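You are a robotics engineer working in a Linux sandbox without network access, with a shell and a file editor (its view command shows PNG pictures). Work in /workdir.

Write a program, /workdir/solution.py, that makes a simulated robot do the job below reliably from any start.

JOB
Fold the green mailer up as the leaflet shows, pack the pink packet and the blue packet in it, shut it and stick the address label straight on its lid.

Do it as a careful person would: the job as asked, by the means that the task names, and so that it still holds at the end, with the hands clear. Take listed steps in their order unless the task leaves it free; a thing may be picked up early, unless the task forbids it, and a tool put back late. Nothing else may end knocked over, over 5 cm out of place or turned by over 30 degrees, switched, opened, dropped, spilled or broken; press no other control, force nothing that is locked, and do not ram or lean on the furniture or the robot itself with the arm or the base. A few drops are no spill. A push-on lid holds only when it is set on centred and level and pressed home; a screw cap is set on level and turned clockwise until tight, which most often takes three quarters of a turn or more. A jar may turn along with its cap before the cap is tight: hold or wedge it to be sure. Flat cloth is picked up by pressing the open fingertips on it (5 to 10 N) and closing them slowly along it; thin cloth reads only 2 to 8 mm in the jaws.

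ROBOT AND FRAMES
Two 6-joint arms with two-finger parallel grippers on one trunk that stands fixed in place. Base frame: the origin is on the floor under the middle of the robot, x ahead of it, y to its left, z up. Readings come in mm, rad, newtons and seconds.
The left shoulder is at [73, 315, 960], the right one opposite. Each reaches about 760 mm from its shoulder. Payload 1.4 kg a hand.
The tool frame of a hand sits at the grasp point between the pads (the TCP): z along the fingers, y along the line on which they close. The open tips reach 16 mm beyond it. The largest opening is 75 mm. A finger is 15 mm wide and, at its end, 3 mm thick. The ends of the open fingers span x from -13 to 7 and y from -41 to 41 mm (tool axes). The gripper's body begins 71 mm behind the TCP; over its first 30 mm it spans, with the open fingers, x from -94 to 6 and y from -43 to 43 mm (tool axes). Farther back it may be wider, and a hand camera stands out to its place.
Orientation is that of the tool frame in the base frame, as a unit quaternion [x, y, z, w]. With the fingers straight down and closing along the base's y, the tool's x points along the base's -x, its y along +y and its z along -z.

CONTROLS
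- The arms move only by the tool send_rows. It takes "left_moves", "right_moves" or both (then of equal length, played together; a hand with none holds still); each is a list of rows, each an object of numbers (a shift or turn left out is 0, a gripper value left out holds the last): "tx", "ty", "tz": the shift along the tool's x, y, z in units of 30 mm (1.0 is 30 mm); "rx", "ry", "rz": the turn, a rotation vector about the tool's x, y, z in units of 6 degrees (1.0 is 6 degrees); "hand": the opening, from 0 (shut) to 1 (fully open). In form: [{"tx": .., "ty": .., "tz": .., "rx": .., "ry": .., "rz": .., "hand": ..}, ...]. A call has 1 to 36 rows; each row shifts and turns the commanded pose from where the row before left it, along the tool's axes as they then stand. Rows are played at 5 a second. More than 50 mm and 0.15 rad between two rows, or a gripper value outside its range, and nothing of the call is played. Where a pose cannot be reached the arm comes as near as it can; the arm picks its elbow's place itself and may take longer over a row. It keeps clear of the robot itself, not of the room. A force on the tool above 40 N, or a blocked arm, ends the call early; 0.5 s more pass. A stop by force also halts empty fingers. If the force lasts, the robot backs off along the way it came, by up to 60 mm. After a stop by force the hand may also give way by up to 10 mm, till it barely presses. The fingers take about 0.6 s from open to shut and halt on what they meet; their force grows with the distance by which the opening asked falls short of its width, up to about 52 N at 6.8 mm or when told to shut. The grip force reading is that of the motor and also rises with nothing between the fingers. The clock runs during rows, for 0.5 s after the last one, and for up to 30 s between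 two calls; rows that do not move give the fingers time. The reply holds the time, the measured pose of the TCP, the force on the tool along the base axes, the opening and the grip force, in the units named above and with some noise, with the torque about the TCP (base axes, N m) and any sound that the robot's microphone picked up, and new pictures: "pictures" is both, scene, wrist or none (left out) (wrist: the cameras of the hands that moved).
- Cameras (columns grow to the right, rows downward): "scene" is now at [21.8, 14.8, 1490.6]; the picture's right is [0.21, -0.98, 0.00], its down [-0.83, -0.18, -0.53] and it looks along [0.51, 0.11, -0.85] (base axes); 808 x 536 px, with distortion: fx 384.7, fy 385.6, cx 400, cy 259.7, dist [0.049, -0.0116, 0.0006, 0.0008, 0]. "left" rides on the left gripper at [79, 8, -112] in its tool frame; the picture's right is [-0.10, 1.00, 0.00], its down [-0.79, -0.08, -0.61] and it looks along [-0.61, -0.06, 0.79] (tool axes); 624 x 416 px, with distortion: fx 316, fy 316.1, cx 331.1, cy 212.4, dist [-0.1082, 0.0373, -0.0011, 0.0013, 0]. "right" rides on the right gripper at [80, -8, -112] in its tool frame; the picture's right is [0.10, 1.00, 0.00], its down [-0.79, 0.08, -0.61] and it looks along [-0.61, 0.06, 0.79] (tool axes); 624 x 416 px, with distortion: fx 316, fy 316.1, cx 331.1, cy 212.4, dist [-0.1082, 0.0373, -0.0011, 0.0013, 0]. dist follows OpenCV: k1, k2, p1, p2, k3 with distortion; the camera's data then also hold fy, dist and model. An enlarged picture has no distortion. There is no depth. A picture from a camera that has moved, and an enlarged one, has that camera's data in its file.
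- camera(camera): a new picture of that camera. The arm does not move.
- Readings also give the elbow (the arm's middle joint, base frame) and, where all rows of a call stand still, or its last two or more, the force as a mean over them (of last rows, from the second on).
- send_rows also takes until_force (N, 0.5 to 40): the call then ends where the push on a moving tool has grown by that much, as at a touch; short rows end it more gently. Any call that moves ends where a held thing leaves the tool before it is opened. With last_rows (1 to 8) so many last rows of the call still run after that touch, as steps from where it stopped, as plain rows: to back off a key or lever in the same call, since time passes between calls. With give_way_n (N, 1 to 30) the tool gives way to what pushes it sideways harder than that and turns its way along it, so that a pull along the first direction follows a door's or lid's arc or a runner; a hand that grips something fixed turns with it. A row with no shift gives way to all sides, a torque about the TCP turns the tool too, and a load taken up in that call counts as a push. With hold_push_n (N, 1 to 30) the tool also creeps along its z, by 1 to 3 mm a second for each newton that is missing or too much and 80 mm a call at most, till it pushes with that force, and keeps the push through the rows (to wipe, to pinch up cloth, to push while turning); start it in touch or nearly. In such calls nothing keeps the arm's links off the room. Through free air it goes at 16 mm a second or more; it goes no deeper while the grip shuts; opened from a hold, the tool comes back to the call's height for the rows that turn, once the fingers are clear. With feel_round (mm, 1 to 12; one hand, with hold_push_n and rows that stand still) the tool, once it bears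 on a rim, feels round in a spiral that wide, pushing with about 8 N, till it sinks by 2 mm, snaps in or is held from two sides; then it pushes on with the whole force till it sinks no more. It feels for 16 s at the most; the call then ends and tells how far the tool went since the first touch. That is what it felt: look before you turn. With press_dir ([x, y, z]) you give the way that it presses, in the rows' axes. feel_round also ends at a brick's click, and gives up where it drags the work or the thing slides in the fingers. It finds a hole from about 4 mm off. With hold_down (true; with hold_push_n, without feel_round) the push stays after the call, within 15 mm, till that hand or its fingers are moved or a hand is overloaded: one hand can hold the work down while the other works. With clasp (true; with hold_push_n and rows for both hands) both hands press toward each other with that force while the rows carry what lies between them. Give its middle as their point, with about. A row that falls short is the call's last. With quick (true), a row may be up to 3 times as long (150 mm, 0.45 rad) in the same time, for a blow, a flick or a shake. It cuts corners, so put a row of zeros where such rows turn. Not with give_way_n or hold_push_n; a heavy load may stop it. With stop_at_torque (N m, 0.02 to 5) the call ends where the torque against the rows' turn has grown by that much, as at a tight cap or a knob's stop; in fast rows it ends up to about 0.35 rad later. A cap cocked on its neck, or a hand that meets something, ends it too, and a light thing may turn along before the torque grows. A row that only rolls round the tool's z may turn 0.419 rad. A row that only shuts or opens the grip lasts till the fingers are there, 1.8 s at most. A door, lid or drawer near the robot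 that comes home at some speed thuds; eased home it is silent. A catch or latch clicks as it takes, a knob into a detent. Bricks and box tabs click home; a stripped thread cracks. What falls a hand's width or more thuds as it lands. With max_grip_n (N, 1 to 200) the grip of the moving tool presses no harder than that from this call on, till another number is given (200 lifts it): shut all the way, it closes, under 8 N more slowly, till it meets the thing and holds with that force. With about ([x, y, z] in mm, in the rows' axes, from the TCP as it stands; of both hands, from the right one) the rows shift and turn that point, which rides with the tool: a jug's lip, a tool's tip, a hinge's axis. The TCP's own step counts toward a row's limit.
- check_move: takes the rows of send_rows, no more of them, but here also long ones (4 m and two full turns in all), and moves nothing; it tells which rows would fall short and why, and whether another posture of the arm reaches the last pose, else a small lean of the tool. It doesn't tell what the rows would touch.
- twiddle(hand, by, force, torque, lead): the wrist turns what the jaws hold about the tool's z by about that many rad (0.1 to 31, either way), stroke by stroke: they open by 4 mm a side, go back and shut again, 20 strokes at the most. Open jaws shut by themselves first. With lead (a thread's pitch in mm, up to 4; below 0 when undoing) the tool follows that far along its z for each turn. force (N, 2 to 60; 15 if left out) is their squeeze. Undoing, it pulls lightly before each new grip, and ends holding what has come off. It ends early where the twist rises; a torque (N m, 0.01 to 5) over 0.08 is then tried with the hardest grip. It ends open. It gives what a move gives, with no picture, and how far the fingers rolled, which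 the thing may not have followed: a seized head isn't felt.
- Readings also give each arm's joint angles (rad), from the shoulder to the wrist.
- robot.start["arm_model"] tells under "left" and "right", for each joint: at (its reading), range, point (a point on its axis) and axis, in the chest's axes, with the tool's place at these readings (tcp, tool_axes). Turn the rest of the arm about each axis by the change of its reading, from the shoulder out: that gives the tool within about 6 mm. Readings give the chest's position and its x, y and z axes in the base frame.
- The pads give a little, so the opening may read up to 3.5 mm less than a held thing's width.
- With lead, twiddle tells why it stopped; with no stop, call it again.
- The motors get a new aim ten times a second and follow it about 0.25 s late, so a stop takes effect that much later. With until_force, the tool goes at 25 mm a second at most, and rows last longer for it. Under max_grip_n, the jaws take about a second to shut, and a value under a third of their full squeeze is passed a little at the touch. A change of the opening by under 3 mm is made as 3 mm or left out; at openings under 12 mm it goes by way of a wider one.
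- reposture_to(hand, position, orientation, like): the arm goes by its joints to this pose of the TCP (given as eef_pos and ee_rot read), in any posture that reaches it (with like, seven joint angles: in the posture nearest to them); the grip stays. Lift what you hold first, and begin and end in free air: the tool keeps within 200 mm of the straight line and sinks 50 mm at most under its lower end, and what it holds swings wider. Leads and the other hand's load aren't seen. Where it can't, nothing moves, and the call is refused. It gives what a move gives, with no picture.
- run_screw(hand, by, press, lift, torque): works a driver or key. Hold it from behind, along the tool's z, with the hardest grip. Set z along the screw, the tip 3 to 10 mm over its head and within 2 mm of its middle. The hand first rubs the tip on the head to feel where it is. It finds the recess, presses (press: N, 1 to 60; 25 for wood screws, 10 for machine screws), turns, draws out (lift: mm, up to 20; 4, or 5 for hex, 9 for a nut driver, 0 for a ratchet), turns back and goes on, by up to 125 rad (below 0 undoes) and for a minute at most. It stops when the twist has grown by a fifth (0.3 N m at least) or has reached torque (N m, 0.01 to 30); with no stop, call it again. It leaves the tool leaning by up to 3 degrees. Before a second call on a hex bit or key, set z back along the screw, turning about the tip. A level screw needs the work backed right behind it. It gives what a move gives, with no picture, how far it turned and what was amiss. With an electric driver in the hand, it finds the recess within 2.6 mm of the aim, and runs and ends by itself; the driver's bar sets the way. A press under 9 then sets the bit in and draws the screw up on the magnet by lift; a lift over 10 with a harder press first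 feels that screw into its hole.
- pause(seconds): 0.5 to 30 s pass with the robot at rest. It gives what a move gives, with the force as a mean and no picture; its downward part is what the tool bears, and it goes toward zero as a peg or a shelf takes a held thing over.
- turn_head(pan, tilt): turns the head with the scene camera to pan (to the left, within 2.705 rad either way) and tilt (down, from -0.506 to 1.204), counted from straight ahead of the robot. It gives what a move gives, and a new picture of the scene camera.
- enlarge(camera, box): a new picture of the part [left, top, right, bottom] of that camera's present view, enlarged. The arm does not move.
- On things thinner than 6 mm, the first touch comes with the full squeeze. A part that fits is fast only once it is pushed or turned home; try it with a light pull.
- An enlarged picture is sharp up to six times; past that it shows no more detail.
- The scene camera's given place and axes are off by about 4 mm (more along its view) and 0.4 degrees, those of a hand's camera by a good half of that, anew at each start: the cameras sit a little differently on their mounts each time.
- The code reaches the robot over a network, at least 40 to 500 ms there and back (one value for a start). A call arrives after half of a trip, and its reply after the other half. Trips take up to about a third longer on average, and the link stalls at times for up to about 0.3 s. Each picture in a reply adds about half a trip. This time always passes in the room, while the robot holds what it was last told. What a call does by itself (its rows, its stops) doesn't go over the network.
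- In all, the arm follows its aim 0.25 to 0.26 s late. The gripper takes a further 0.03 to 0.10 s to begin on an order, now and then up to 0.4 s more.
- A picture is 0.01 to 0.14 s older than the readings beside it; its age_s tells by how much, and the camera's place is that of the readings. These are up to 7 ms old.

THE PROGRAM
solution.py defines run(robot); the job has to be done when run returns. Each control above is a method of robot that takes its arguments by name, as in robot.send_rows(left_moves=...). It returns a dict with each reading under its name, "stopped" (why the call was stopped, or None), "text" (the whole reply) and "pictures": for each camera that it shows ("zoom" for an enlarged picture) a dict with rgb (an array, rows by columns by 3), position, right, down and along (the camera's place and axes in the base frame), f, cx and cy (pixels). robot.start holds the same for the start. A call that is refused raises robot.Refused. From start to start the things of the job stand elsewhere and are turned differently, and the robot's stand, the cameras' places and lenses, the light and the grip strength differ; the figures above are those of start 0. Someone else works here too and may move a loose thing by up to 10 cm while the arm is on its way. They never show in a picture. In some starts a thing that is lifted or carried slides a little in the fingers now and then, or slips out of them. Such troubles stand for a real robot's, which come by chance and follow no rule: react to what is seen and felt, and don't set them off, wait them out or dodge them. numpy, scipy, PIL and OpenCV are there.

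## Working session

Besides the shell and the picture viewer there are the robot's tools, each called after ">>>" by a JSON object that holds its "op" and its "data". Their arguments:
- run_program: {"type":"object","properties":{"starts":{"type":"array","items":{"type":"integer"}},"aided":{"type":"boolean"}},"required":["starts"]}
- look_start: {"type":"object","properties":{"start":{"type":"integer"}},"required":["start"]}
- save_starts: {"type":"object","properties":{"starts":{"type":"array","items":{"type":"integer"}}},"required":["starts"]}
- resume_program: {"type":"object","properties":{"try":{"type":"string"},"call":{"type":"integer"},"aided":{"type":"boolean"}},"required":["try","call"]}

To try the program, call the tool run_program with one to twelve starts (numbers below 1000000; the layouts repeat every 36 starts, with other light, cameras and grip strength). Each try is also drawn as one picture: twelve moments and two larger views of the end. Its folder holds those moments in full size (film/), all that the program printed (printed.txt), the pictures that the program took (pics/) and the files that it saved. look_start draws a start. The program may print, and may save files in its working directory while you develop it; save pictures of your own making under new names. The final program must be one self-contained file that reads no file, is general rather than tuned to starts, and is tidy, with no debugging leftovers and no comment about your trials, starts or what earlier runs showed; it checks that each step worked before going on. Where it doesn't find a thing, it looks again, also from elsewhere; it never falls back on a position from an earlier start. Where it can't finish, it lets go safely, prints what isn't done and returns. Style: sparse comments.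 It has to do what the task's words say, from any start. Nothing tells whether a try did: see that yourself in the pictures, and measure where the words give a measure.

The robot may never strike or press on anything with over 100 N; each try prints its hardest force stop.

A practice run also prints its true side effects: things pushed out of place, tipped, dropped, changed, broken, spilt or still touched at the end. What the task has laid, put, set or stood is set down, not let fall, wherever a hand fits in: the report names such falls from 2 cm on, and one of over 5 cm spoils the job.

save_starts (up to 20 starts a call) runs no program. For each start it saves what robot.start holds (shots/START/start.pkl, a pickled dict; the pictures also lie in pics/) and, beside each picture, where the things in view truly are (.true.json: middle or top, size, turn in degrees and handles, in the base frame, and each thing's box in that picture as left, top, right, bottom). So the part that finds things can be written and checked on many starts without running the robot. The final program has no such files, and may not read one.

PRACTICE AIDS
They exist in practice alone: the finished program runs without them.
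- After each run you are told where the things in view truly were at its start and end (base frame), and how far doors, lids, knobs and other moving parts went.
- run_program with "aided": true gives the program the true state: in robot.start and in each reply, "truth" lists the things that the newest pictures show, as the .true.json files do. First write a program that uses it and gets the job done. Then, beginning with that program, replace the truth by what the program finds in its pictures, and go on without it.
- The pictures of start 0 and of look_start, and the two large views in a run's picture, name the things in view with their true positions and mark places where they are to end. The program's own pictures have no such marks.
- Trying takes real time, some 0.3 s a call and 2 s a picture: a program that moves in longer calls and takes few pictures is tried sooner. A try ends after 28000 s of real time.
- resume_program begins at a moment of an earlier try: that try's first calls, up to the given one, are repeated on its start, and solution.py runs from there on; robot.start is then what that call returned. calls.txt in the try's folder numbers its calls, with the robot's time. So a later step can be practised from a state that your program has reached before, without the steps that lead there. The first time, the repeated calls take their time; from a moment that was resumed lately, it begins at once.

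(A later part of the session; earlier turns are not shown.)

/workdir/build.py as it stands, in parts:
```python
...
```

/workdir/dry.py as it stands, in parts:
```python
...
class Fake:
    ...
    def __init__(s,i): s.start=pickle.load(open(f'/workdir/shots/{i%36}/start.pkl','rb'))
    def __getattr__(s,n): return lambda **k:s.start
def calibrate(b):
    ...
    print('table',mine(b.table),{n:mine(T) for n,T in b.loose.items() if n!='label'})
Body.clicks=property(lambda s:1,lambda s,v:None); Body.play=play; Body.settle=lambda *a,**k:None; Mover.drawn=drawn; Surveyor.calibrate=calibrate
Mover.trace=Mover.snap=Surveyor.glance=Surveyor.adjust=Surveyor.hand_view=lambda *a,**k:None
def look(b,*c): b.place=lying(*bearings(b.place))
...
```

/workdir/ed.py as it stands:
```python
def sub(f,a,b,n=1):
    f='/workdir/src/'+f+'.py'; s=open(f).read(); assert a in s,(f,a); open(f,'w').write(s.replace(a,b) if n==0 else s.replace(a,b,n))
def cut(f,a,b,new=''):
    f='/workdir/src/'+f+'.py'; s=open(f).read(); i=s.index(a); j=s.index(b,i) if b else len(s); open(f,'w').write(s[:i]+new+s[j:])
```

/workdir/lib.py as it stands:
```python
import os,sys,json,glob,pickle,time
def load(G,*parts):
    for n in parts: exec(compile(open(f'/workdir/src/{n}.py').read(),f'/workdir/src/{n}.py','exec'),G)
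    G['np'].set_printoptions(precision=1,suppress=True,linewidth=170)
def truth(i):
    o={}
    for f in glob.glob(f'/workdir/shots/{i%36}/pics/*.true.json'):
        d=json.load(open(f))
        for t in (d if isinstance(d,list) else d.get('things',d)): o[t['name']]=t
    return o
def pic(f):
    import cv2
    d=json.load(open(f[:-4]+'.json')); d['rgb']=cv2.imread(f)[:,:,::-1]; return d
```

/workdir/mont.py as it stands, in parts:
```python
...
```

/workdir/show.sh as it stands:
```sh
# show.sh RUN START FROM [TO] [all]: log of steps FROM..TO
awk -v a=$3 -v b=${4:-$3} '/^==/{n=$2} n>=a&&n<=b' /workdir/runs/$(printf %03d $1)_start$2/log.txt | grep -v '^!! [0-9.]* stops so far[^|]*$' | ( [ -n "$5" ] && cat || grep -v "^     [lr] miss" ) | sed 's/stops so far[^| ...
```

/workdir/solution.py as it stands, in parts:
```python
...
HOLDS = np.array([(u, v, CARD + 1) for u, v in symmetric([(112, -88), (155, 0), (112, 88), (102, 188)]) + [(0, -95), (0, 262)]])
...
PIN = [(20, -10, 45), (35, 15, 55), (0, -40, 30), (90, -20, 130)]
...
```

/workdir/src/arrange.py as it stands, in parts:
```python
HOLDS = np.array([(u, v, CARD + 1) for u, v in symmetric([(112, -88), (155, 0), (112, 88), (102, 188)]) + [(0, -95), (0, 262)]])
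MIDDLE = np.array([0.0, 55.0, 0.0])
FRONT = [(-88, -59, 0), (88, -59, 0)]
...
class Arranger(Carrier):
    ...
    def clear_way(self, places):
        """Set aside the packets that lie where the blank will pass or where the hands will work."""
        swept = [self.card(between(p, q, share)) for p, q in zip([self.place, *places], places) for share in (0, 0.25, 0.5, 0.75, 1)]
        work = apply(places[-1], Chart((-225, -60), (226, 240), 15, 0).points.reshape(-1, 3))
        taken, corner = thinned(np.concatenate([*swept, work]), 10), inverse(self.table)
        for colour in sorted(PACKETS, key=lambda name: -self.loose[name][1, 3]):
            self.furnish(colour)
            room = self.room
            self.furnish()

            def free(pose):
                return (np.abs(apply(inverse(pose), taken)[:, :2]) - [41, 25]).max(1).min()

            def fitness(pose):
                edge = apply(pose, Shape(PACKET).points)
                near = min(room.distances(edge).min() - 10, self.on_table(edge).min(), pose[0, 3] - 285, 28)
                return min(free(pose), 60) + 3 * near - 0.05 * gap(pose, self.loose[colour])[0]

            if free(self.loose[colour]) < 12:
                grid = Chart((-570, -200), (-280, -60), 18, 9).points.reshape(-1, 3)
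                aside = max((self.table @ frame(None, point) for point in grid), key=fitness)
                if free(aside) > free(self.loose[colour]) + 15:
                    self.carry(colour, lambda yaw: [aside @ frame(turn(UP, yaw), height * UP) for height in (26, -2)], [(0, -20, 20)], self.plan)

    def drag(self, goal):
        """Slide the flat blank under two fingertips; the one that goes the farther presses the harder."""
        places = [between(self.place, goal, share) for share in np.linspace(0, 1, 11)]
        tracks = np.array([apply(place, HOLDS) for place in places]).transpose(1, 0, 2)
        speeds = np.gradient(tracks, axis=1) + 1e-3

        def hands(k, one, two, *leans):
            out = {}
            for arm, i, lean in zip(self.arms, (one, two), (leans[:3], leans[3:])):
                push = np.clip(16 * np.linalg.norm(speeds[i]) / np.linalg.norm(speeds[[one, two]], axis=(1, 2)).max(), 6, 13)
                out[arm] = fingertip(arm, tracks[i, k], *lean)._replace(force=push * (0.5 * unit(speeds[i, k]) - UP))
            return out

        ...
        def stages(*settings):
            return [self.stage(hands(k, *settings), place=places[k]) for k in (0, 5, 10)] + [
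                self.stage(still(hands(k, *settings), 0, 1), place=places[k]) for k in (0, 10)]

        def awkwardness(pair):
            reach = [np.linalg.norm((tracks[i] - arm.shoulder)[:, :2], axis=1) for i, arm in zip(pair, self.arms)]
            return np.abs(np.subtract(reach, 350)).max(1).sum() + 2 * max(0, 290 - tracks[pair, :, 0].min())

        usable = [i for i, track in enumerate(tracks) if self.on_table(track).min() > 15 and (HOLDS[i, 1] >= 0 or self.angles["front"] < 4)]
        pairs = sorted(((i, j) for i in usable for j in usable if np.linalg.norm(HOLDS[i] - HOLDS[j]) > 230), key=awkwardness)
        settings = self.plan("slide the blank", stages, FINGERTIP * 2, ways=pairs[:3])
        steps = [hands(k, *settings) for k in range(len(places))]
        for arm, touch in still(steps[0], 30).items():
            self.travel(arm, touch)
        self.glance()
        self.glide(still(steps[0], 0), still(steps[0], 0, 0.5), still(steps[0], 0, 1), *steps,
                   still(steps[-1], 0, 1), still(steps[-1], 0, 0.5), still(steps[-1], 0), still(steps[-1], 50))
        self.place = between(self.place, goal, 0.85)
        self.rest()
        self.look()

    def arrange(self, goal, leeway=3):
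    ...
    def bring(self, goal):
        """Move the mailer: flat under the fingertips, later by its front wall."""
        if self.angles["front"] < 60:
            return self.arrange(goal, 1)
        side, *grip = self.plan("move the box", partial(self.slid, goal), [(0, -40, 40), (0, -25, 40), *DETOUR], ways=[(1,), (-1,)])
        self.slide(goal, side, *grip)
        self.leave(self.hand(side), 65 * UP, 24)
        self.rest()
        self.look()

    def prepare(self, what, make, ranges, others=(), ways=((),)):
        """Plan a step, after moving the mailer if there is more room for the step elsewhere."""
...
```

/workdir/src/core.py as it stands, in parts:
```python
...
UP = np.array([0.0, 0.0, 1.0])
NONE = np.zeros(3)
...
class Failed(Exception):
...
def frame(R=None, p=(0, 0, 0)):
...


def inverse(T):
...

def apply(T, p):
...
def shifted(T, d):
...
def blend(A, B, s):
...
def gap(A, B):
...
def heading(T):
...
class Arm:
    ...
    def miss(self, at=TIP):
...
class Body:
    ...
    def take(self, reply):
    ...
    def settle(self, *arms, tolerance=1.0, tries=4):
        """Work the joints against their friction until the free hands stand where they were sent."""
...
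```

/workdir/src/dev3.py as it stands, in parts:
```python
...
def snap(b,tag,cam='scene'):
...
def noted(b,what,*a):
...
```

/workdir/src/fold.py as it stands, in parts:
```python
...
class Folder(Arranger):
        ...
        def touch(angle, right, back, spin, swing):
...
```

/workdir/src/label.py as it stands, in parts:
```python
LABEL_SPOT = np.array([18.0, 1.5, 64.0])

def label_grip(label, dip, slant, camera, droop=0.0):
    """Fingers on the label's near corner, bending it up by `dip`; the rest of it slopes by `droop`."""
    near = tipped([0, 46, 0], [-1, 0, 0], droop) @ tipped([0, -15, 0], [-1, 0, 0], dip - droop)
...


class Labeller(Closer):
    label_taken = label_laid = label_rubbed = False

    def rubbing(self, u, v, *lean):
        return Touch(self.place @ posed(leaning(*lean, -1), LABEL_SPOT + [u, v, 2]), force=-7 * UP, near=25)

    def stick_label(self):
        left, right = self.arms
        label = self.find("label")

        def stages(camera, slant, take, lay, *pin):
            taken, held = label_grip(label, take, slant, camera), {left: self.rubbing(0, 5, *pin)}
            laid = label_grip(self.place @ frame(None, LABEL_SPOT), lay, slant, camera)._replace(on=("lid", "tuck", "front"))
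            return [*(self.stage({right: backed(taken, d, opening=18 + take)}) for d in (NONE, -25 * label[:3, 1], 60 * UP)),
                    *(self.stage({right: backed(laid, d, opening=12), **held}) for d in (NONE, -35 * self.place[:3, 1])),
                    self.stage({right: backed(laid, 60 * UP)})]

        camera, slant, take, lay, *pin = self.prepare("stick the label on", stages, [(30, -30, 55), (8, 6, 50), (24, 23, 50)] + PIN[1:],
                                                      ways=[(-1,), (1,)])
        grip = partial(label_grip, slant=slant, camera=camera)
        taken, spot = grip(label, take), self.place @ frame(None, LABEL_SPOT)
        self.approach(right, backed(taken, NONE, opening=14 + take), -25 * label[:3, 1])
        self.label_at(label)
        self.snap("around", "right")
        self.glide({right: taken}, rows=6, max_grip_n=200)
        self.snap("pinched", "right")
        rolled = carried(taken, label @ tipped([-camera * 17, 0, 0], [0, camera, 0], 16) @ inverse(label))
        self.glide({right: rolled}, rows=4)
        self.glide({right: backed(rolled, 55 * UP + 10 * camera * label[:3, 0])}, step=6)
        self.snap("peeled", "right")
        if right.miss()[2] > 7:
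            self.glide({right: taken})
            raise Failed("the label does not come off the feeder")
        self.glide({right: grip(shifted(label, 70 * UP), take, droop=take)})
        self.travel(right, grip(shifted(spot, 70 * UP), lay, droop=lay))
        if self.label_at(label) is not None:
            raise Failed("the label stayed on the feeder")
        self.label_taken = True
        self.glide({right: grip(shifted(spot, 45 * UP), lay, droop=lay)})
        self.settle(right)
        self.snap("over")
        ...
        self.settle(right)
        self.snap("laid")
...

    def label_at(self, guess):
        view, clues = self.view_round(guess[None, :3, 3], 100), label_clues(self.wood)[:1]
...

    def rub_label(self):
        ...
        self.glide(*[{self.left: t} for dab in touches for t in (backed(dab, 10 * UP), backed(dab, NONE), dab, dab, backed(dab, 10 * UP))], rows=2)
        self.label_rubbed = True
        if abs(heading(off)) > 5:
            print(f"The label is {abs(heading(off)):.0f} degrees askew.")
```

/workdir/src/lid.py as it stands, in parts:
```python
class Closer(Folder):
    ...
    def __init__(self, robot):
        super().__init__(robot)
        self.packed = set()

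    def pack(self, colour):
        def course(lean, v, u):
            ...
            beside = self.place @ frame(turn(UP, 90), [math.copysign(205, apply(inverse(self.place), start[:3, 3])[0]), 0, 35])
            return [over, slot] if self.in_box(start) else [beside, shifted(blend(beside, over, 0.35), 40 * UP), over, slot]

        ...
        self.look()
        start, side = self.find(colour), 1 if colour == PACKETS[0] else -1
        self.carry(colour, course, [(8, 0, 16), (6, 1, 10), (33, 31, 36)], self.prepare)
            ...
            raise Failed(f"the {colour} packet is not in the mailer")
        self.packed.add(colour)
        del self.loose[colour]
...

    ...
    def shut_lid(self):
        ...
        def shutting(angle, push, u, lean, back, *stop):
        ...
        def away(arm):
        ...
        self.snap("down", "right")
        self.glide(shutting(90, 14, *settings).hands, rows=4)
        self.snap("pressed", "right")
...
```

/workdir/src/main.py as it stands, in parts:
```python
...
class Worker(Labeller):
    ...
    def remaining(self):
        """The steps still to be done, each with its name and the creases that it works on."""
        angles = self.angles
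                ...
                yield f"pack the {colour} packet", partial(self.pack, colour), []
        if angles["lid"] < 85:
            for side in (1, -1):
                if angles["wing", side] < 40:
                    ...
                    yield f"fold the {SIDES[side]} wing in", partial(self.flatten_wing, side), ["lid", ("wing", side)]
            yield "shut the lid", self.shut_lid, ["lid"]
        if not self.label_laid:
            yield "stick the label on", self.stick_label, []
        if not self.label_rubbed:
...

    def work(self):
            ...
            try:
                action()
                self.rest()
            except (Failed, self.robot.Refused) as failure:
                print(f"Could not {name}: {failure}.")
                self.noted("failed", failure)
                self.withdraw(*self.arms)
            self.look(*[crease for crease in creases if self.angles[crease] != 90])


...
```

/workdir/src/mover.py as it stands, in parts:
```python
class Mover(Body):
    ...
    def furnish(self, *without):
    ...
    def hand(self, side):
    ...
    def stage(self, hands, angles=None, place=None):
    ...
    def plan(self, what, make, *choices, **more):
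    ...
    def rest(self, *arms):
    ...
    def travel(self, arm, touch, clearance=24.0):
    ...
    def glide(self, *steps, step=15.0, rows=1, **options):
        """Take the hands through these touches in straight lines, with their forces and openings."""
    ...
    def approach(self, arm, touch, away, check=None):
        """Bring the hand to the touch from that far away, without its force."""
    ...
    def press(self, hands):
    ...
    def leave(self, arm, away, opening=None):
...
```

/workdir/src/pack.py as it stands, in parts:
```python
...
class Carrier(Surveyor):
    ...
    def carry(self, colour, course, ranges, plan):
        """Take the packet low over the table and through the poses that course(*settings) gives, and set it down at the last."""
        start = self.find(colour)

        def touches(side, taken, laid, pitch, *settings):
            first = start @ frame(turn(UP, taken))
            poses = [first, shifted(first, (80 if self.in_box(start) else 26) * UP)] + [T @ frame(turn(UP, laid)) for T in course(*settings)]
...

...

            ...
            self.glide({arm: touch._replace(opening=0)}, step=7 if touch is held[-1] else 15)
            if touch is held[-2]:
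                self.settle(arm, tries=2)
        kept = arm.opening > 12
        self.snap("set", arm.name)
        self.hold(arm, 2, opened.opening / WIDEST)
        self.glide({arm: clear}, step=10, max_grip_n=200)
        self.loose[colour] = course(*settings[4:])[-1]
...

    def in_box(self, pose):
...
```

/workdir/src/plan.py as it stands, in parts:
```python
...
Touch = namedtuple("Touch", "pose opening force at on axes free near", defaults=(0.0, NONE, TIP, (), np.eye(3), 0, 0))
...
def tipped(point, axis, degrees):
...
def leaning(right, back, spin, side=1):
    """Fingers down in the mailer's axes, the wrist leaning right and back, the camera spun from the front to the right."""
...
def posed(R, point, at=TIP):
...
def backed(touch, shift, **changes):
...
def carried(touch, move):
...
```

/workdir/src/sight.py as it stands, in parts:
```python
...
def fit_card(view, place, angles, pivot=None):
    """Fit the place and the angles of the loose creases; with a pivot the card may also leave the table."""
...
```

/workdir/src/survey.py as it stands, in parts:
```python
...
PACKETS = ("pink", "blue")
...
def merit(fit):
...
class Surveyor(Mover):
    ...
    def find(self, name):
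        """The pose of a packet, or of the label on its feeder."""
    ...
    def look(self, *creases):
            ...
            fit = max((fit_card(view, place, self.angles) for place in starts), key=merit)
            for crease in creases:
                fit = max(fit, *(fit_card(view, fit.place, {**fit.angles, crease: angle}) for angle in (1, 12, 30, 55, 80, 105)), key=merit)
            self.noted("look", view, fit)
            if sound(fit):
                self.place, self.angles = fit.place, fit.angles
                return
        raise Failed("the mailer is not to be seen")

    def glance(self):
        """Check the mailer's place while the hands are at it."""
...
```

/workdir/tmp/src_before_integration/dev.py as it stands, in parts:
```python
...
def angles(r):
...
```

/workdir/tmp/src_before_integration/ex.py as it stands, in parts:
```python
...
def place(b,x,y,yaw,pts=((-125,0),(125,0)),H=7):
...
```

```bash
cd /workdir && W=150 sh show.sh 80 6 13 14;  W=150 sh show.sh 80 8 15 17; ls runs/080_start8/s14[3-9]* runs/080_start8/s15[01]*; python3 mont.py runs/080_start8/s14[3489]* runs/080_start8/s15[01]* -c 3 -w 450
```

```text
== 13 pack the pink packet | call 459 t 924.4 real 1333 cpu 62
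  look s090 334 3 [378, 45, 740] -81 true [383, 43, 741] -81 Li=94(90) Lt=85(90)
  find s091 pink [289, 386, 749] 34 1.46 true [293, 384, 749] 34
  find s092 pink [289, 386, 749] 34 1.45 true [293, 384, 749] 34
  elsewhere carry the pink packet -0.0 -0.0 [0. 0. 0.]
  plan carry the pink packet [-1, 0, 0, 14, 5, 3, 33] {'left trunk': (2, 1), 'left fingers': (0, 7)}
  hover s093 pink [289, 384, 749] 34 1.41 true [293, 384, 749] 34
* s094 set [383, 43, 742] -81 tilt 1 Li=94 Lt=85 open [49.2, 0.0]
  find s095 pink [391, 17, 753] -171 1.22 true [394, 15, 752] 9
  look s096 324 4 [379, 45, 740] -81 true [383, 43, 741] -81 Li=94(90) Lt=85(90)
  look s097 335 2 [379, 45, 740] -81 true [383, 43, 741] -81 Li=94(90) Lt=85(90)
== 14 pack the blue packet | call 480 t 964.9 real 1386 cpu 71
  look s098 332 5 [379, 45, 740] -81 true [383, 43, 741] -81 Li=94(90) Lt=85(90)
  find s099 blue [433, 454, 747] 2 1.54 true [436, 450, 749] -178
  find s100 blue [432, 454, 747] 2 1.50 true [436, 450, 749] -178
  plan carry the blue packet [-1, 0, 0, 21, 13, 5, 32] {}
  hover s101 blue [434, 452, 747] 5 1.38 true [436, 450, 749] -178
* s102 set [383, 43, 741] -81 Li=94 Lt=85 open [49.2, 0.0]
  find s103 blue [379, 82, 757] -171 1.08 true [380, 80, 752] -171
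  look s104 320 5 [379, 45, 740] -81 true [383, 43, 741] -81 Li=94(90) Lt=85(90)
  look s105 334 3 [379, 45, 740] -81 true [383, 43, 741] -81 Li=94(90) Lt=85(90)
== 15 pack the pink packet | call 502 t 944.0 real 1392 cpu 64
  look s094 322 13 [359, 37, 740] -90 true [363, 35, 741] -90 Lt=86(90)
  find s095 pink [352, 342, 749] -43 1.54 true [356, 340, 749] 138
  find s096 pink [352, 342, 749] -43 1.54 true [356, 340, 749] 138
  plan carry the pink packet [-1, 0, 0, 21, 12, 5, 32] {}
  hover s097 pink [350, 340, 749] -40 1.40 true [356, 340, 749] 138
* s098 set [363, 35, 741] -90  open [49.8, 0.0]
  find s099 pink [366, 13, 756] -180 1.25 true [372, 12, 752] -179
  look s100 313 13 [359, 37, 740] -90 true [363, 35, 741] -90 Lt=86(90)
  look s101 321 14 [359, 37, 740] -90 true [363, 35, 741] -90 Lt=86(90)
== 16 pack the blue packet | call 525 t 976.6 real 1429 cpu 66
  look s102 320 15 [359, 37, 740] -90 true [363, 35, 741] -90 Lt=86(90)
  find s103 blue [508, 354, 747] 4 1.53 true [509, 351, 749] 5
  find s104 blue [507, 354, 747] 4 1.55 true [509, 351, 749] 5
  plan carry the blue packet [-1, 0, 0, 21, 13, 5, 32] {}
  hover s105 blue [509, 352, 747] 5 1.42 true [509, 351, 749] 5
* s106 set [363, 35, 741] -90 Lt=86 open [49.2, 0.0]
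  find s107 blue [362, 76, 757] -180 1.09 true [365, 74, 752] -1
  look s108 307 17 [359, 37, 740] -90 true [363, 35, 741] -90 Lt=86(90)
  look s109 323 12 [359, 37, 740] -90 true [363, 35, 741] -90 Lt=86(90)
== 17 crease the right wing | call 548 t 1010.9 real 1468 cpu 67
  plan crease a flap of the lid [17, -12, -26, 0, 39, 104, 192, 42, 1] {}
  glance s110 203 16 [358, 35, 740] -89 true [363, 35, 741] -90 Lt=86(90)
  glance s111 227 20 [378, -12, 740] -116 true [383, -14, 741] -116 Lt=86(90)
* s112 twisted [383, -14, 741] -116 Lt=86 Rw=102 lid=-31 open [2.0, 2.0]
  look s113 344 4 [378, -11, 740] -116 true [382, -14, 741] -116 Rw=57
runs/080_start8/s143_down.jpg
runs/080_start8/s144_pressed.jpg
runs/080_start8/s145_look.jpg
runs/080_start8/s146_find.jpg
runs/080_start8/s147_find.jpg
runs/080_start8/s148_around.jpg
runs/080_start8/s149_pinched.jpg
runs/080_start8/s150_peeled.jpg
runs/080_start8/s151_failed.jpg
```

View /workdir/tmp/a.png

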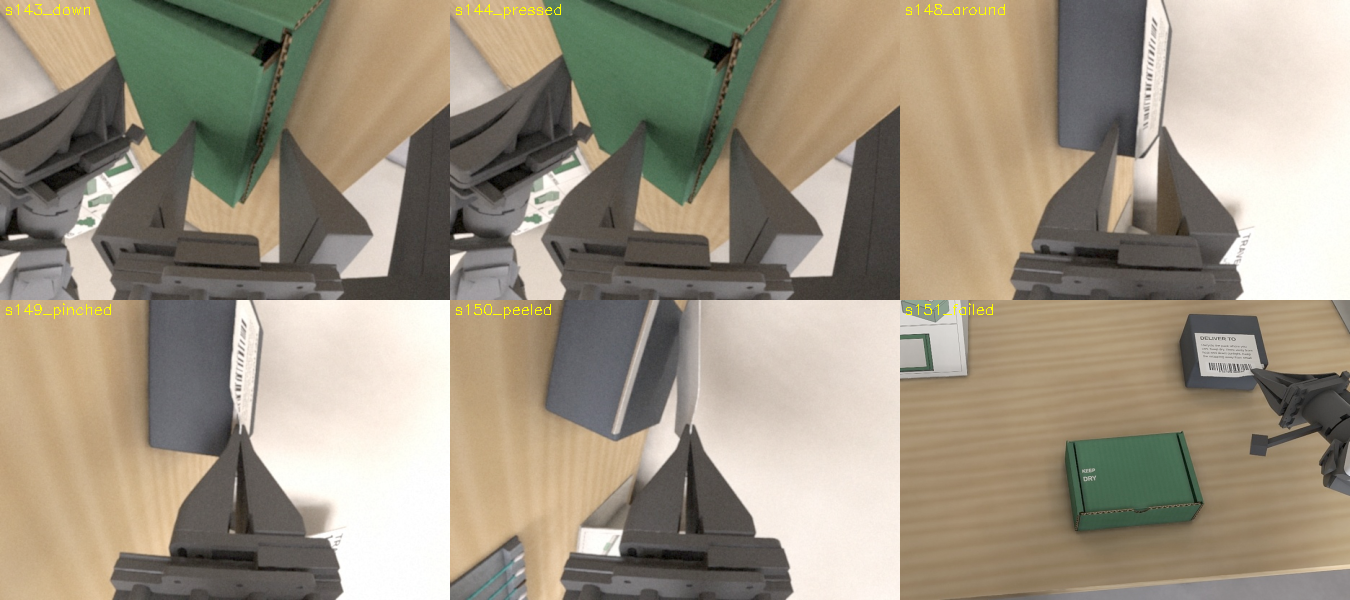

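```bash
cd /workdir && python3 - <<'E'
from ed import *
cut('label','''class Labeller''','''    def label_at(self''','''class Labeller(Closer):
    label_hold = None
    label_laid = label_rubbed = False

    def rubbing(self, u, v, *lean):
        return Touch(self.place @ posed(leaning(*lean, -1), LABEL_SPOT + [u, v, 2]), force=-7 * UP, near=25)

    def laying(self, camera, slant, dip, *pin):
        laid = label_grip(self.place @ frame(None, LABEL_SPOT), dip, camera, slant)._replace(on=("lid", "tuck", "front"))
        return [self.stage({self.right: backed(laid, d, opening=12), self.left: self.rubbing(0, 5, *pin)})
                for d in (NONE, -35 * self.place[:3, 1] + 15 * UP)] + [self.stage({self.right: backed(laid, 90 * UP)})]

    def take_label(self):
        """Pinch the label's free corner, roll it off its backing and lift it."""
        right, label = self.right, self.find("label")

        def stages(camera, slant, dip, *lay):
            around = label_grip(label, dip, camera, slant)._replace(opening=18 + dip)
            return [self.stage({right: backed(around, d)}) for d in (NONE, -25 * label[:3, 1], 60 * UP)] + self.laying(camera, slant, *lay)

        def still_there():
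            seen = self.label_at(label)
            if seen is None or gap(seen, label)[0] > 8:
                raise Failed("the label was moved")

        self.furnish("label")
        camera, slant, dip, *_ = self.prepare("stick the label on", stages, [(30, -30, 55), (8, 6, 50), *LAYING], ways=[(-1,), (1,)])
        self.furnish()
        taken = label_grip(label, dip, camera, slant)
        self.approach(right, backed(taken, NONE, opening=14 + dip), -25 * label[:3, 1], still_there)
        self.snap("around", "right")
        for roll in (16, 22, 30):
            rolled = carried(taken, label @ tipped([-camera * 17, 0, 0], [0, camera, 0], roll) @ inverse(label))
            self.glide({right: taken}, {right: rolled}, {right: backed(rolled, 16 * UP + 3 * camera * label[:3, 0])}, rows=5, max_grip_n=200)
            self.settle(right, tries=2)
            self.snap("peeled", "right")
            self.noted("peel", right.miss(), right.force)
            if right.miss()[2] < 8:
                break
        else:
            self.glide({right: taken})
            self.leave(right, -40 * label[:3, 1], 14 + dip)
            raise Failed("the label does not come off the feeder")
        self.glide({right: backed(rolled, 55 * UP + 10 * camera * label[:3, 0])}, step=6)
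        self.glide({right: label_grip(shifted(label, 90 * UP), dip, camera, slant, dip)})
        self.label_hold = camera, slant

    def lay_label(self):
        """Set the label's far edge on the lid, lower the rest, and hold it down while the fingers come away."""
        left, right = self.arms
        dip, *pin = self.plan("lay the label", partial(self.laying, *self.label_hold), LAYING)

        def over(height, droop=dip):
            return {right: label_grip(self.place @ frame(None, LABEL_SPOT + height * UP), dip, *self.label_hold, droop)}

        self.travel(right, over(60)[right], 60)
        if self.label_at(self.loose["label"]) is not None:
            self.label_hold = None
            raise Failed("the label stayed on the feeder")
        self.glance()
        self.glide(over(20))
        self.settle(right)
        self.snap("over")
        self.glide(*[over(0, droop) for droop in np.linspace(dip, 1, 7)], step=3)
        self.settle(right)
        self.snap("laid")
        self.press({left: self.rubbing(0, 5, *pin)})
        self.label_laid = True
        del self.loose["label"]
        self.leave(right, -35 * self.place[:3, 1] + 15 * UP, 12)
        self.snap("freed")
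        self.rest(right)
        self.leave(left, 30 * UP)

''')
sub('label','def label_grip(label, dip, slant, camera, droop=0.0)','def label_grip(label, dip, camera, slant, droop=0.0)')
sub('label','''64.0])
''','''64.0])
LAYING = [(24, 23, 50), *PIN[1:]]
''')
sub('label','''        self.label_rubbed = True
''','''        self.label_rubbed = True
        self.noted("label", off[:3, 3], heading(off))
''')
sub('main','''        if not self.label_laid:
            yield "stick the label on", self.stick_label, []''','''        if not self.label_hold:
            yield "take the label", self.take_label, None
        if not self.label_laid:
            yield "stick the label on", self.lay_label, []''')
sub('main','''        if angles["lid"] < 85:
''','''        if angles["lid"] < 66:
''')
sub('main','''            yield "shut the lid", self.shut_lid, ["lid"]
''','''            yield "tuck the lid in", self.shut_lid, ["lid", "tuck"]
        if angles["lid"] < 90:
            yield "press the lid shut", self.press_lid, ["lid"]
''')
sub('main','''                action()
                self.rest()
''','''                action()
                if creases is None:
                    continue
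                self.rest()
''')
sub('main','''self.look(*[crease for crease in creases if self.angles[crease] != 90])''','''self.look(*creases or [])''')
sub('main','''and the creases that it works on."""''','''and the creases that it works on, or None if the next follows at once."""''')
cut('survey','''            for crease in creases:''','''            self.noted("look"''','''            for crease in creases:
                others = [fit_card(view, fit.place, {**fit.angles, crease: angle}) for angle in (1, 12, 30, 55, 80, 105)]
                if self.angles[crease] == 90:
                    others = [other for other in others if other.angles[crease] < 75 and merit(other) > merit(fit) + 80]
                fit = max([fit, *others], key=merit)
''')
sub('survey','''                self.place, self.angles = fit.place, fit.angles
''','''                self.place, self.angles = fit.place, fit.angles
                if self.angles["lid"] > 90:
                    self.angles["lid"] = 89
''')
cut('lid','''        self.glide(shutting(90, 14, *settings).hands, rows=4)''',None,'''        self.angles["lid"], self.angles["tuck"] = 85, 93
        self.push_home(right, shutting(90, 0, *settings).hands[right])
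        self.leave(left, away(left))

    def push_home(self, arm, touch):
        for push in (12, 17, 22):
            self.glide({arm: touch._replace(force=-push * UP)}, rows=4)
            self.take(self.robot.pause(seconds=8))
            self.snap("pressed", arm.name)
            self.noted("home", arm.miss(touch.at), arm.force)
            if arm.miss(touch.at)[2] > -4:
                self.angles.update(dict.fromkeys(["lid", "tuck", ("wing", 1), ("wing", -1)], 90))
                break
        self.leave(arm, 70 * UP)

    def press_lid(self):
        def pressing(side, *lean):
            return {self.hand(side): Touch(self.place @ posed(leaning(*lean, side), [0, -30, 68]), force=-8 * UP, on=("lid", "tuck"))}

        settings = self.plan("press the lid", lambda *s: [self.stage(pressing(*s))], PIN[1:], ways=[(1,), (-1,)])
        (arm, touch), = pressing(*settings).items()
        self.travel(arm, backed(touch, 70 * UP))
        self.glide({arm: touch}, step=5)
        self.push_home(arm, touch)
''')
cut('lid','''        start, side = self.find(colour), 1 if''','''        self.look()
        if not self.in_box''','''        start = self.find(colour)
        side, u = (-1, 59 - max(self.packed.values())) if self.packed else (1, 29)
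        self.carry(colour, course, [(8, 0, 16), (4, 0, 9), (u, u - 1, u + 1)], self.prepare)
''')
sub('lid','self.packed.add(colour)','self.packed[colour] = np.clip(apply(inverse(self.place), self.loose[colour][:3, 3])[0], 22, 34)')
sub('lid','self.packed = set()','self.packed = {}')
sub('lid','''            return [over, slot] if self.in_box(start) else [beside, shifted(blend(beside, over, 0.35), 40 * UP), over, slot]''','''            return [beside, shifted(blend(beside, over, 0.35), 40 * UP)] * (not self.in_box(start)) + [over, blend(over, slot, 0.7), slot]''')
sub('pack','''            if touch is held[-2]:
                self.settle(arm, tries=2)
''','''            if any(touch is late for late in held[-3:-1]):
                self.settle(arm, tries=3)
''')
sub('pack','''        self.snap("set", arm.name)
''','''        self.snap("set", arm.name)
        self.noted("set", arm.miss())
''')
sub('arrange','''        if self.angles["front"] < 60:
''','''        if self.angles["front"] < 60 or self.angles["lid"] == 90:
''')
sub('arrange','''flat under the fingertips, later by its front wall.''','''under the fingertips while it is flat or shut, else by its front wall.''')
sub('arrange','''sorted(PACKETS, key=lambda name''','''sorted(self.loose.keys() & PACKETS, key=lambda name''')
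sub('arrange','''        tracks = np.array([apply(place, HOLDS) for''','''        holds, spacing = (LID_HOLDS, 100) if self.angles["lid"] == 90 else (HOLDS, 230)
        tracks = np.array([apply(place, holds) for''')
sub('arrange','(HOLDS[i, 1] >= 0','(holds[i, 1] >= 0')
sub('arrange','np.linalg.norm(HOLDS[i] - HOLDS[j]) > 230','np.linalg.norm(holds[i] - holds[j]) > spacing')
sub('arrange','MIDDLE = ','LID_HOLDS = np.array([(-64, 10, 66), (64, 10, 66)])\nMIDDLE = ')
sub('arrange','Slide the flat blank under','Slide the mailer under')
E
sed -i 's/^Labeller.label_at=.*/Labeller.label_at=lambda b,g:g if b.label_laid or not b.label_hold else None/; s/lambda s:1,lambda s,v:None/lambda s:2,lambda s,v:None/; s/def __getattr__(s,n): return lambda \*\*k:s.start/def __getattr__(s,n): return lambda **k:s.start if n!="pause" else {"text":""}/' dry.py; cat dryall.sh; NEAR=2 python3 dry.py 6 2>&1 | grep -v "^  plan.*{}$" | cut -c1-170 | tail -70
```

```text
# dryall.sh [layouts]: dry runs in parallel, prints the last line of each
mkdir -p /workdir/tmp/dry; cd /workdir; L=${@:-$(seq 0 35)}
echo $L | tr ' ' '\n' | xargs -P $(nproc) -I{} sh -c 'timeout 550 python3 dry.py {} > tmp/dry/{}.txt 2>&1'
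for i in $L; do echo "$i: $(grep -c elsewhere tmp/dry/$i.txt) $(tail -1 tmp/dry/$i.txt | cut -c1-130)"; done
== find the things [0, 0, 0] 0 0 s cpu 1
table [761, 662, 740] 2 {'pink': '[293, 384, 749] 34', 'blue': '[441, 268, 749] -117', 'feeder': '[540, -277, 815] -57'}
== lay the blank out [439, 66, 740] -87 5 s cpu 1
  course [(29, [[432, -8, -87]])]
  plan carry the blue packet [-1, 180, 0, 15, 0] {'card room': (3, 0)}
  set [-0.  1.  0.]
  plan slide the blank [6, 0, 0, 0, 0, -18, -8, 1] {'card room': (3, 0)}
  course [(20, [[432, 5, -85]])]
== lift the front wall [386, 1, 740] -87 79 s cpu 7
== lift the front wall [386, 1, 740] -87 103 s cpu 7
== raise the front wall [386, 1, 740] -87 126 s cpu 7
== raise the back wall [386, 1, 740] -87 173 s cpu 8
  plan raise the back wall [-5, 32, 14, 81, 28, 8, 30, 185, 15] {'left joints': (6, 6)}
  NEAR right {'hands': (0, 1)} 2 raise_back:147 guide:122 glide:109
== fold the left back ear [386, 1, 740] -87 246 s cpu 14
  plan fold an ear [48, -30, -29, -19, 25, 29, -9, 64] {'left fingers': (3, 1)}
== fold the left front ear [386, 1, 740] -87 289 s cpu 18
== fold the right back ear [386, 1, 740] -87 335 s cpu 23
  elsewhere fold an ear -8.0 7.0 [ 3. 74. 13.]
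== fold the right front ear [368, 74, 740] -77 397 s cpu 41
  plan fold an ear [35, 10, -75, -17, 15, 31, 0, 84] {'right fingers': (6, 4)}
== bend the right side up [368, 74, 740] -77 442 s cpu 46
== lock the right side [368, 74, 740] -77 467 s cpu 46
  elsewhere roll a side wall -10.0 11.0 [ 26. 143.  12.]
  seat 18 [-1.  1.  0.] [ 1. -1. -0.]
== bend the left side up [391, 143, 740] -78 549 s cpu 52
== lock the left side [391, 143, 740] -78 569 s cpu 53
  elsewhere roll a side wall -32.0 8.0 [ 25. -69. -17.]
  seat 18 [-1. -1.  0.] [-1. -0.  1.]
== pack the pink packet [390, -69, 740] -107 649 s cpu 58
  elsewhere carry the pink packet 0.0 0.0 [ -0. -69. -17.]
  plan carry the pink packet [-1, 0, 0, 15, 4, 0, 29] {'left trunk': (0, 1), 'left fingers': (3, 7)}
  NEAR left {'cmd': (1, 1)} 6 pack:19 carry:69 glide:109
  NEAR left {'cmd': (1, 1)} 1 pack:19 carry:70 hold:316
  set [-1. -1.  0.]
== pack the blue packet [390, -69, 740] -107 680 s cpu 66
  set [1. 1. 0.]
== crease the right wing [390, -69, 740] -107 711 s cpu 67
== crease the left wing [366, 4, 740] -106 750 s cpu 68
== crease the tuck flap [364, -46, 740] -64 792 s cpu 70
== fold the right wing in [372, -60, 740] -86 832 s cpu 72
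== fold the left wing in [370, 168, 740] -91 877 s cpu 73
== tuck the lid in [379, -190, 740] -85 935 s cpu 74
  home [-0.  1.  0.] [ 1. -1. -0.]
== take the label [379, -190, 740] -85 989 s cpu 75
  NEAR right {'fixed': (-4, 3)} 15 take_label:44 glide:109
  peel [0. 1. 0.] [ 1. -1. -0.]
== stick the label on [379, -190, 740] -85 1003 s cpu 76
== rub the label down [379, -190, 740] -85 1042 s cpu 77
  label [0. 0. 0.] -0.0
DONE 1083 s cpu 77
```

```bash
cd /workdir && python3 build.py limit=4200
```

```text
(no output)
```

>>> {"op": "run_program", "data": {"starts": [12,13,14,15,16,17,18,19,20,21,22,23], "aided": true}}

```text
start 12: the program ran to its end; ended at 1677 s after 736 calls; force stops 0; side effects: order label is still touched; picture: runs/083_start12/film.png
truly, at the start (base frame, mm): green mailer middle [393.0, -107.0, 741.0], turned -57.0 degrees; pink packet middle [340.0, 386.0, 749.0], turned 166.0 degrees; green mailer inside top [396.0, -105.0, 743.0], turned -57.0 degrees; blue packet middle [467.0, 262.0, 749.0], turned -14.0 degrees; address label middle [540.0, -362.0, 815.0], turned -64.0 degrees; green mailer front wall middle [317.0, -156.0, 741.0], turned to 0.0 degrees (shut 90.0, open 0.0); green mailer left front ear middle [257.0, -62.0, 741.0], turned to -0.0 degrees (shut 90.0, open 0.0); green mailer left inner wall middle [289.0, 52.0, 741.0], turned to 0.0 degrees (shut 90.0, open 0.0); green mailer left wall top middle [308.0, 23.0, 741.0], turned to 0.0 degrees (shut 90.0, open 0.0); green mailer left outer wall middle [327.0, -6.0, 741.0], turned to -0.0 degrees (shut 90.0, open 0.0); green mailer left back ear middle [406.0, 35.0, 741.0], turned to 0.0 degrees (shut 90.0, open 0.0); green mailer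 right front ear middle [379.0, -249.0, 741.0], turned to -0.0 degrees (shut 90.0, open 0.0); green mailer right outer wall middle [458.0, -207.0, 741.0], turned to -0.0 degrees (shut 90.0, open 0.0); green mailer back wall middle [469.0, -57.0, 741.0], turned to -0.0 degrees (shut 90.0, open 0.0); green mailer left lid wing middle [489.0, 76.0, 741.0], turned to 0.0 degrees (shut 90.0, open 0.0); green mailer right wall top middle [477.0, -236.0, 741.0], turned to 0.0 degrees (shut 90.0, open 0.0)
truly, at the end (base frame, mm): green mailer middle [393.0, -188.0, 741.0], turned -80.0 degrees; pink packet middle [408.0, -218.0, 752.0], turned -171.0 degrees; green mailer inside top [397.0, -187.0, 743.0], turned -80.0 degrees; blue packet middle [389.0, -153.0, 752.0], turned 8.0 degrees; address label middle [401.0, -201.0, 819.0], turned -80.0 degrees; green mailer right wall top middle [409.0, -272.0, 805.0], turned to 89.6 degrees (shut 90.0, open 0.0); green mailer right lid wing middle [405.0, -259.0, 785.0], turned to 103.0 degrees (shut 90.0, open 0.0); green mailer lid middle [394.0, -188.0, 807.0], turned to 85.8 degrees (shut 90.0, open 0.0); green mailer right inner wall middle [408.0, -268.0, 774.0], turned to 89.7 degrees (shut 90.0, open 0.0); green mailer right outer wall middle [409.0, -275.0, 773.0], turned to 89.6 degrees (shut 90.0, open 0.0); green mailer tuck flap middle [320.0, -201.0, 789.0], turned to 53.9 degrees (shut 90.0, open 0.0); green mailer front wall middle [336.0, -198.0, 773.0], turned to 90.6 degrees (shut 90.0, open 0.0); green mailer back wall middle [451.0, -177.0, 773.0], turned to 91.2 degrees (shut 90.0, open 0.0); green mailer left wall top middle [378.0, -104.0, 804.0], turned to 90.9 degrees (shut 90.0, open 0.0); green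 mailer left lid wing middle [379.0, -118.0, 785.0], turned to 103.2 degrees (shut 90.0, open 0.0); green mailer left inner wall middle [379.0, -108.0, 773.0], turned to 88.4 degrees (shut 90.0, open 0.0)
truly, parts that move: green mailer front wall turns from 90 (shut) to 0 (open) degrees: 0 at the start, 0 to 158.1 on the way, 90.6 at the end; green mailer left front ear turns from 90 (shut) to 0 (open) degrees: -0 at the start, -69 to 144 on the way, 89.5 at the end; green mailer left inner wall turns from 90 (shut) to 0 (open) degrees: 0 at the start, 0 to 103.7 on the way, 88.4 at the end; green mailer left wall top turns from 90 (shut) to 0 (open) degrees: 0 at the start, -0.1 to 98.5 on the way, 90.9 at the end; green mailer left outer wall turns from 90 (shut) to 0 (open) degrees: -0 at the start, -0.4 to 90.4 on the way, 89.6 at the end; green mailer left back ear turns from 90 (shut) to 0 (open) degrees: 0 at the start, -70.6 to 144.4 on the way, 89.5 at the end; green mailer right front ear turns from 90 (shut) to 0 (open) degrees: -0 at the start, -69 to 144.4 on the way, 89.5 at the end; green mailer right outer wall turns from 90 (shut) to 0 (open) degrees: -0 at the start, -0 to 90.4 on the way, 89.6 at the end

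start 13: the program ran to its end; ended at 1529 s after 792 calls; force stops 0; side effects: none; picture: runs/083_start13/film.png
truly, at the start (base frame, mm): green mailer middle [262.0, 51.0, 741.0], turned -90.0 degrees; pink packet middle [260.0, 275.0, 752.0], turned 151.0 degrees; green mailer inside top [266.0, 51.0, 743.0], turned -90.0 degrees; blue packet middle [402.0, 276.0, 749.0], turned -61.0 degrees; address label middle [490.0, -376.0, 815.0], turned -70.0 degrees; green mailer right wall top middle [263.0, -104.0, 741.0], turned to 0.0 degrees (shut 90.0, open 0.0); green mailer right inner wall middle [263.0, -139.0, 741.0], turned to 0.0 degrees (shut 90.0, open 0.0); green mailer right back ear middle [352.0, -60.0, 741.0], turned to 0.0 degrees (shut 90.0, open 0.0); green mailer right outer wall middle [263.0, -69.0, 741.0], turned to 0.0 degrees (shut 90.0, open 0.0); green mailer right lid wing middle [443.0, -49.0, 741.0], turned to 0.0 degrees (shut 90.0, open 0.0); green mailer right front ear middle [174.0, -61.0, 741.0], turned to -0.0 degrees (shut 90.0, open 0.0); green mailer back wall middle [353.0, 51.0, 741.0], turned to -0.0 degrees (shut 90.0, open 0.0); green mailer left outer wall middle [261.0, 171.0, 742.0], turned to 0.0 degrees (shut 90.0, open 0.0); green mailer left wall top middle [261.0, 205.0, 742.0], turned to -0.0 degrees (shut 90.0, open 0.0); green mailer left back ear middle [351.0, 162.0, 741.0], turned to 0.0 degrees (shut 90.0, open 0.0); green mailer left inner wall middle [261.0, 240.0, 741.0], turned to -0.0 degrees (shut 90.0, open 0.0)
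truly, at the end (base frame, mm): green mailer middle [403.0, -195.0, 741.0], turned -80.0 degrees; pink packet middle [406.0, -222.0, 752.0], turned -170.0 degrees; blue packet middle [405.0, -171.0, 752.0], turned 8.0 degrees; address label middle [420.0, -203.0, 836.0], turned -79.0 degrees; green mailer tuck flap middle [340.0, -206.0, 863.0], turned to 47.0 degrees (shut 90.0, open 0.0); green mailer right lid wing middle [412.0, -266.0, 819.0], turned to 102.2 degrees (shut 90.0, open 0.0); green mailer right wall top middle [418.0, -279.0, 805.0], turned to 90.4 degrees (shut 90.0, open 0.0); green mailer lid middle [413.0, -193.0, 837.0], turned to 54.2 degrees (shut 90.0, open 0.0); green mailer right outer wall middle [418.0, -282.0, 773.0], turned to 89.6 degrees (shut 90.0, open 0.0); green mailer right inner wall middle [417.0, -275.0, 773.0], turned to 88.9 degrees (shut 90.0, open 0.0); green mailer front wall middle [345.0, -205.0, 773.0], turned to 90.9 degrees (shut 90.0, open 0.0); teal swab middle [455.0, -546.0, 755.0], turned 3.0 degrees; label feeder middle [525.0, -363.0, 777.0], turned -70.0 degrees; teal swab middle [457.0, -571.0, 755.0], turned 3.0 degrees; oil stained swab middle [458.0, -596.0, 755.0], turned 3.0 degrees; green mailer left lid wing middle [387.0, -125.0, 819.0], turned to 103.3 degrees (shut 90.0, open 0.0)
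truly, parts that move: green mailer right wall top turns from 90 (shut) to 0 (open) degrees: 0 at the start, -0.1 to 97.8 on the way, 90.4 at the end; green mailer right inner wall turns from 90 (shut) to 0 (open) degrees: 0 at the start, 0 to 107.9 on the way, 88.9 at the end; green mailer right back ear turns from 90 (shut) to 0 (open) degrees: 0 at the start, -49.4 to 142 on the way, 89.5 at the end; green mailer right outer wall turns from 90 (shut) to 0 (open) degrees: 0 at the start, 0 to 90.4 on the way, 89.6 at the end; green mailer right lid wing turns from 90 (shut) to 0 (open) degrees: 0 at the start, 0 to 172 on the way, 102.2 at the end; green mailer right front ear turns from 90 (shut) to 0 (open) degrees: -0 at the start, -63.4 to 138.2 on the way, 89.5 at the end; green mailer back wall turns from 90 (shut) to 0 (open) degrees: -0 at the start, -0 to 161.9 on the way, 91.2 at the end; green mailer left outer wall turns from 90 (shut) to 0 (open) degrees: 0 at the start, 0 to 90.4 on the way, 89.6 at the end

start 14: the program ran to its end; ended at 1661 s after 997 calls; force stops 1, the hardest at 40 N; side effects: order box flap is still touched; picture: runs/083_start14/film.png
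truly, at the start (base frame, mm): green mailer middle [402.0, -167.0, 741.0], turned -131.0 degrees; pink packet middle [444.0, 182.0, 749.0], turned -141.0 degrees; green mailer inside top [405.0, -170.0, 743.0], turned -131.0 degrees; blue packet middle [542.0, 79.0, 749.0], turned -20.0 degrees; address label middle [424.0, -445.0, 815.0], turned -135.0 degrees; green mailer right outer wall middle [323.0, -258.0, 741.0], turned to -0.0 degrees (shut 90.0, open 0.0); green mailer right wall top middle [300.0, -284.0, 741.0], turned to 0.0 degrees (shut 90.0, open 0.0); green mailer right front ear middle [261.0, -192.0, 741.0], turned to -0.0 degrees (shut 90.0, open 0.0); green mailer left front ear middle [407.0, -25.0, 741.0], turned to -0.0 degrees (shut 90.0, open 0.0); green mailer front wall middle [334.0, -108.0, 741.0], turned to 0.0 degrees (shut 90.0, open 0.0); green mailer right inner wall middle [278.0, -310.0, 741.0], turned to 0.0 degrees (shut 90.0, open 0.0); green mailer right back ear middle [396.0, -310.0, 741.0], turned to 0.0 degrees (shut 90.0, open 0.0); green mailer back wall middle [470.0, -227.0, 741.0], turned to -0.0 degrees (shut 90.0, open 0.0); green mailer left outer wall middle [480.0, -77.0, 741.0], turned to -0.0 degrees (shut 90.0, open 0.0); green mailer right lid wing middle [472.0, -361.0, 741.0], turned to 0.0 degrees (shut 90.0, open 0.0); green mailer left wall top middle [503.0, -50.0, 741.0], turned to 0.0 degrees (shut 90.0, open 0.0)
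truly, at the end (base frame, mm): green mailer middle [409.0, -181.0, 741.0], turned -68.0 degrees; pink packet middle [424.0, -206.0, 752.0], turned -160.0 degrees; green mailer inside top [413.0, -179.0, 743.0], turned -68.0 degrees; blue packet middle [404.0, -153.0, 752.0], turned 19.0 degrees; address label middle [424.0, -445.0, 815.0], turned -135.0 degrees; green mailer back wall middle [463.0, -159.0, 773.0], turned to 91.1 degrees (shut 90.0, open 0.0); green mailer tuck flap middle [340.0, -208.0, 808.0], turned to 58.1 degrees (shut 90.0, open 0.0); green mailer front wall middle [354.0, -203.0, 773.0], turned to 90.6 degrees (shut 90.0, open 0.0); green mailer lid middle [410.0, -180.0, 816.0], turned to 76.9 degrees (shut 90.0, open 0.0); green mailer right lid wing middle [432.0, -249.0, 794.0], turned to 102.0 degrees (shut 90.0, open 0.0); green mailer right front ear middle [410.0, -272.0, 771.0], turned to 89.5 degrees (shut 90.0, open 0.0); green mailer right wall top middle [441.0, -260.0, 805.0], turned to 90.0 degrees (shut 90.0, open 0.0); green mailer right inner wall middle [439.0, -256.0, 774.0], turned to 89.3 degrees (shut 90.0, open 0.0); green mailer right outer wall middle [442.0, -263.0, 773.0], turned to 89.6 degrees (shut 90.0, open 0.0); green mailer left lid wing middle [379.0, -116.0, 794.0], turned to 103.1 degrees (shut 90.0, open 0.0); green mailer left inner wall middle [379.0, -105.0, 773.0], turned to 89.2 degrees (shut 90.0, open 0.0)
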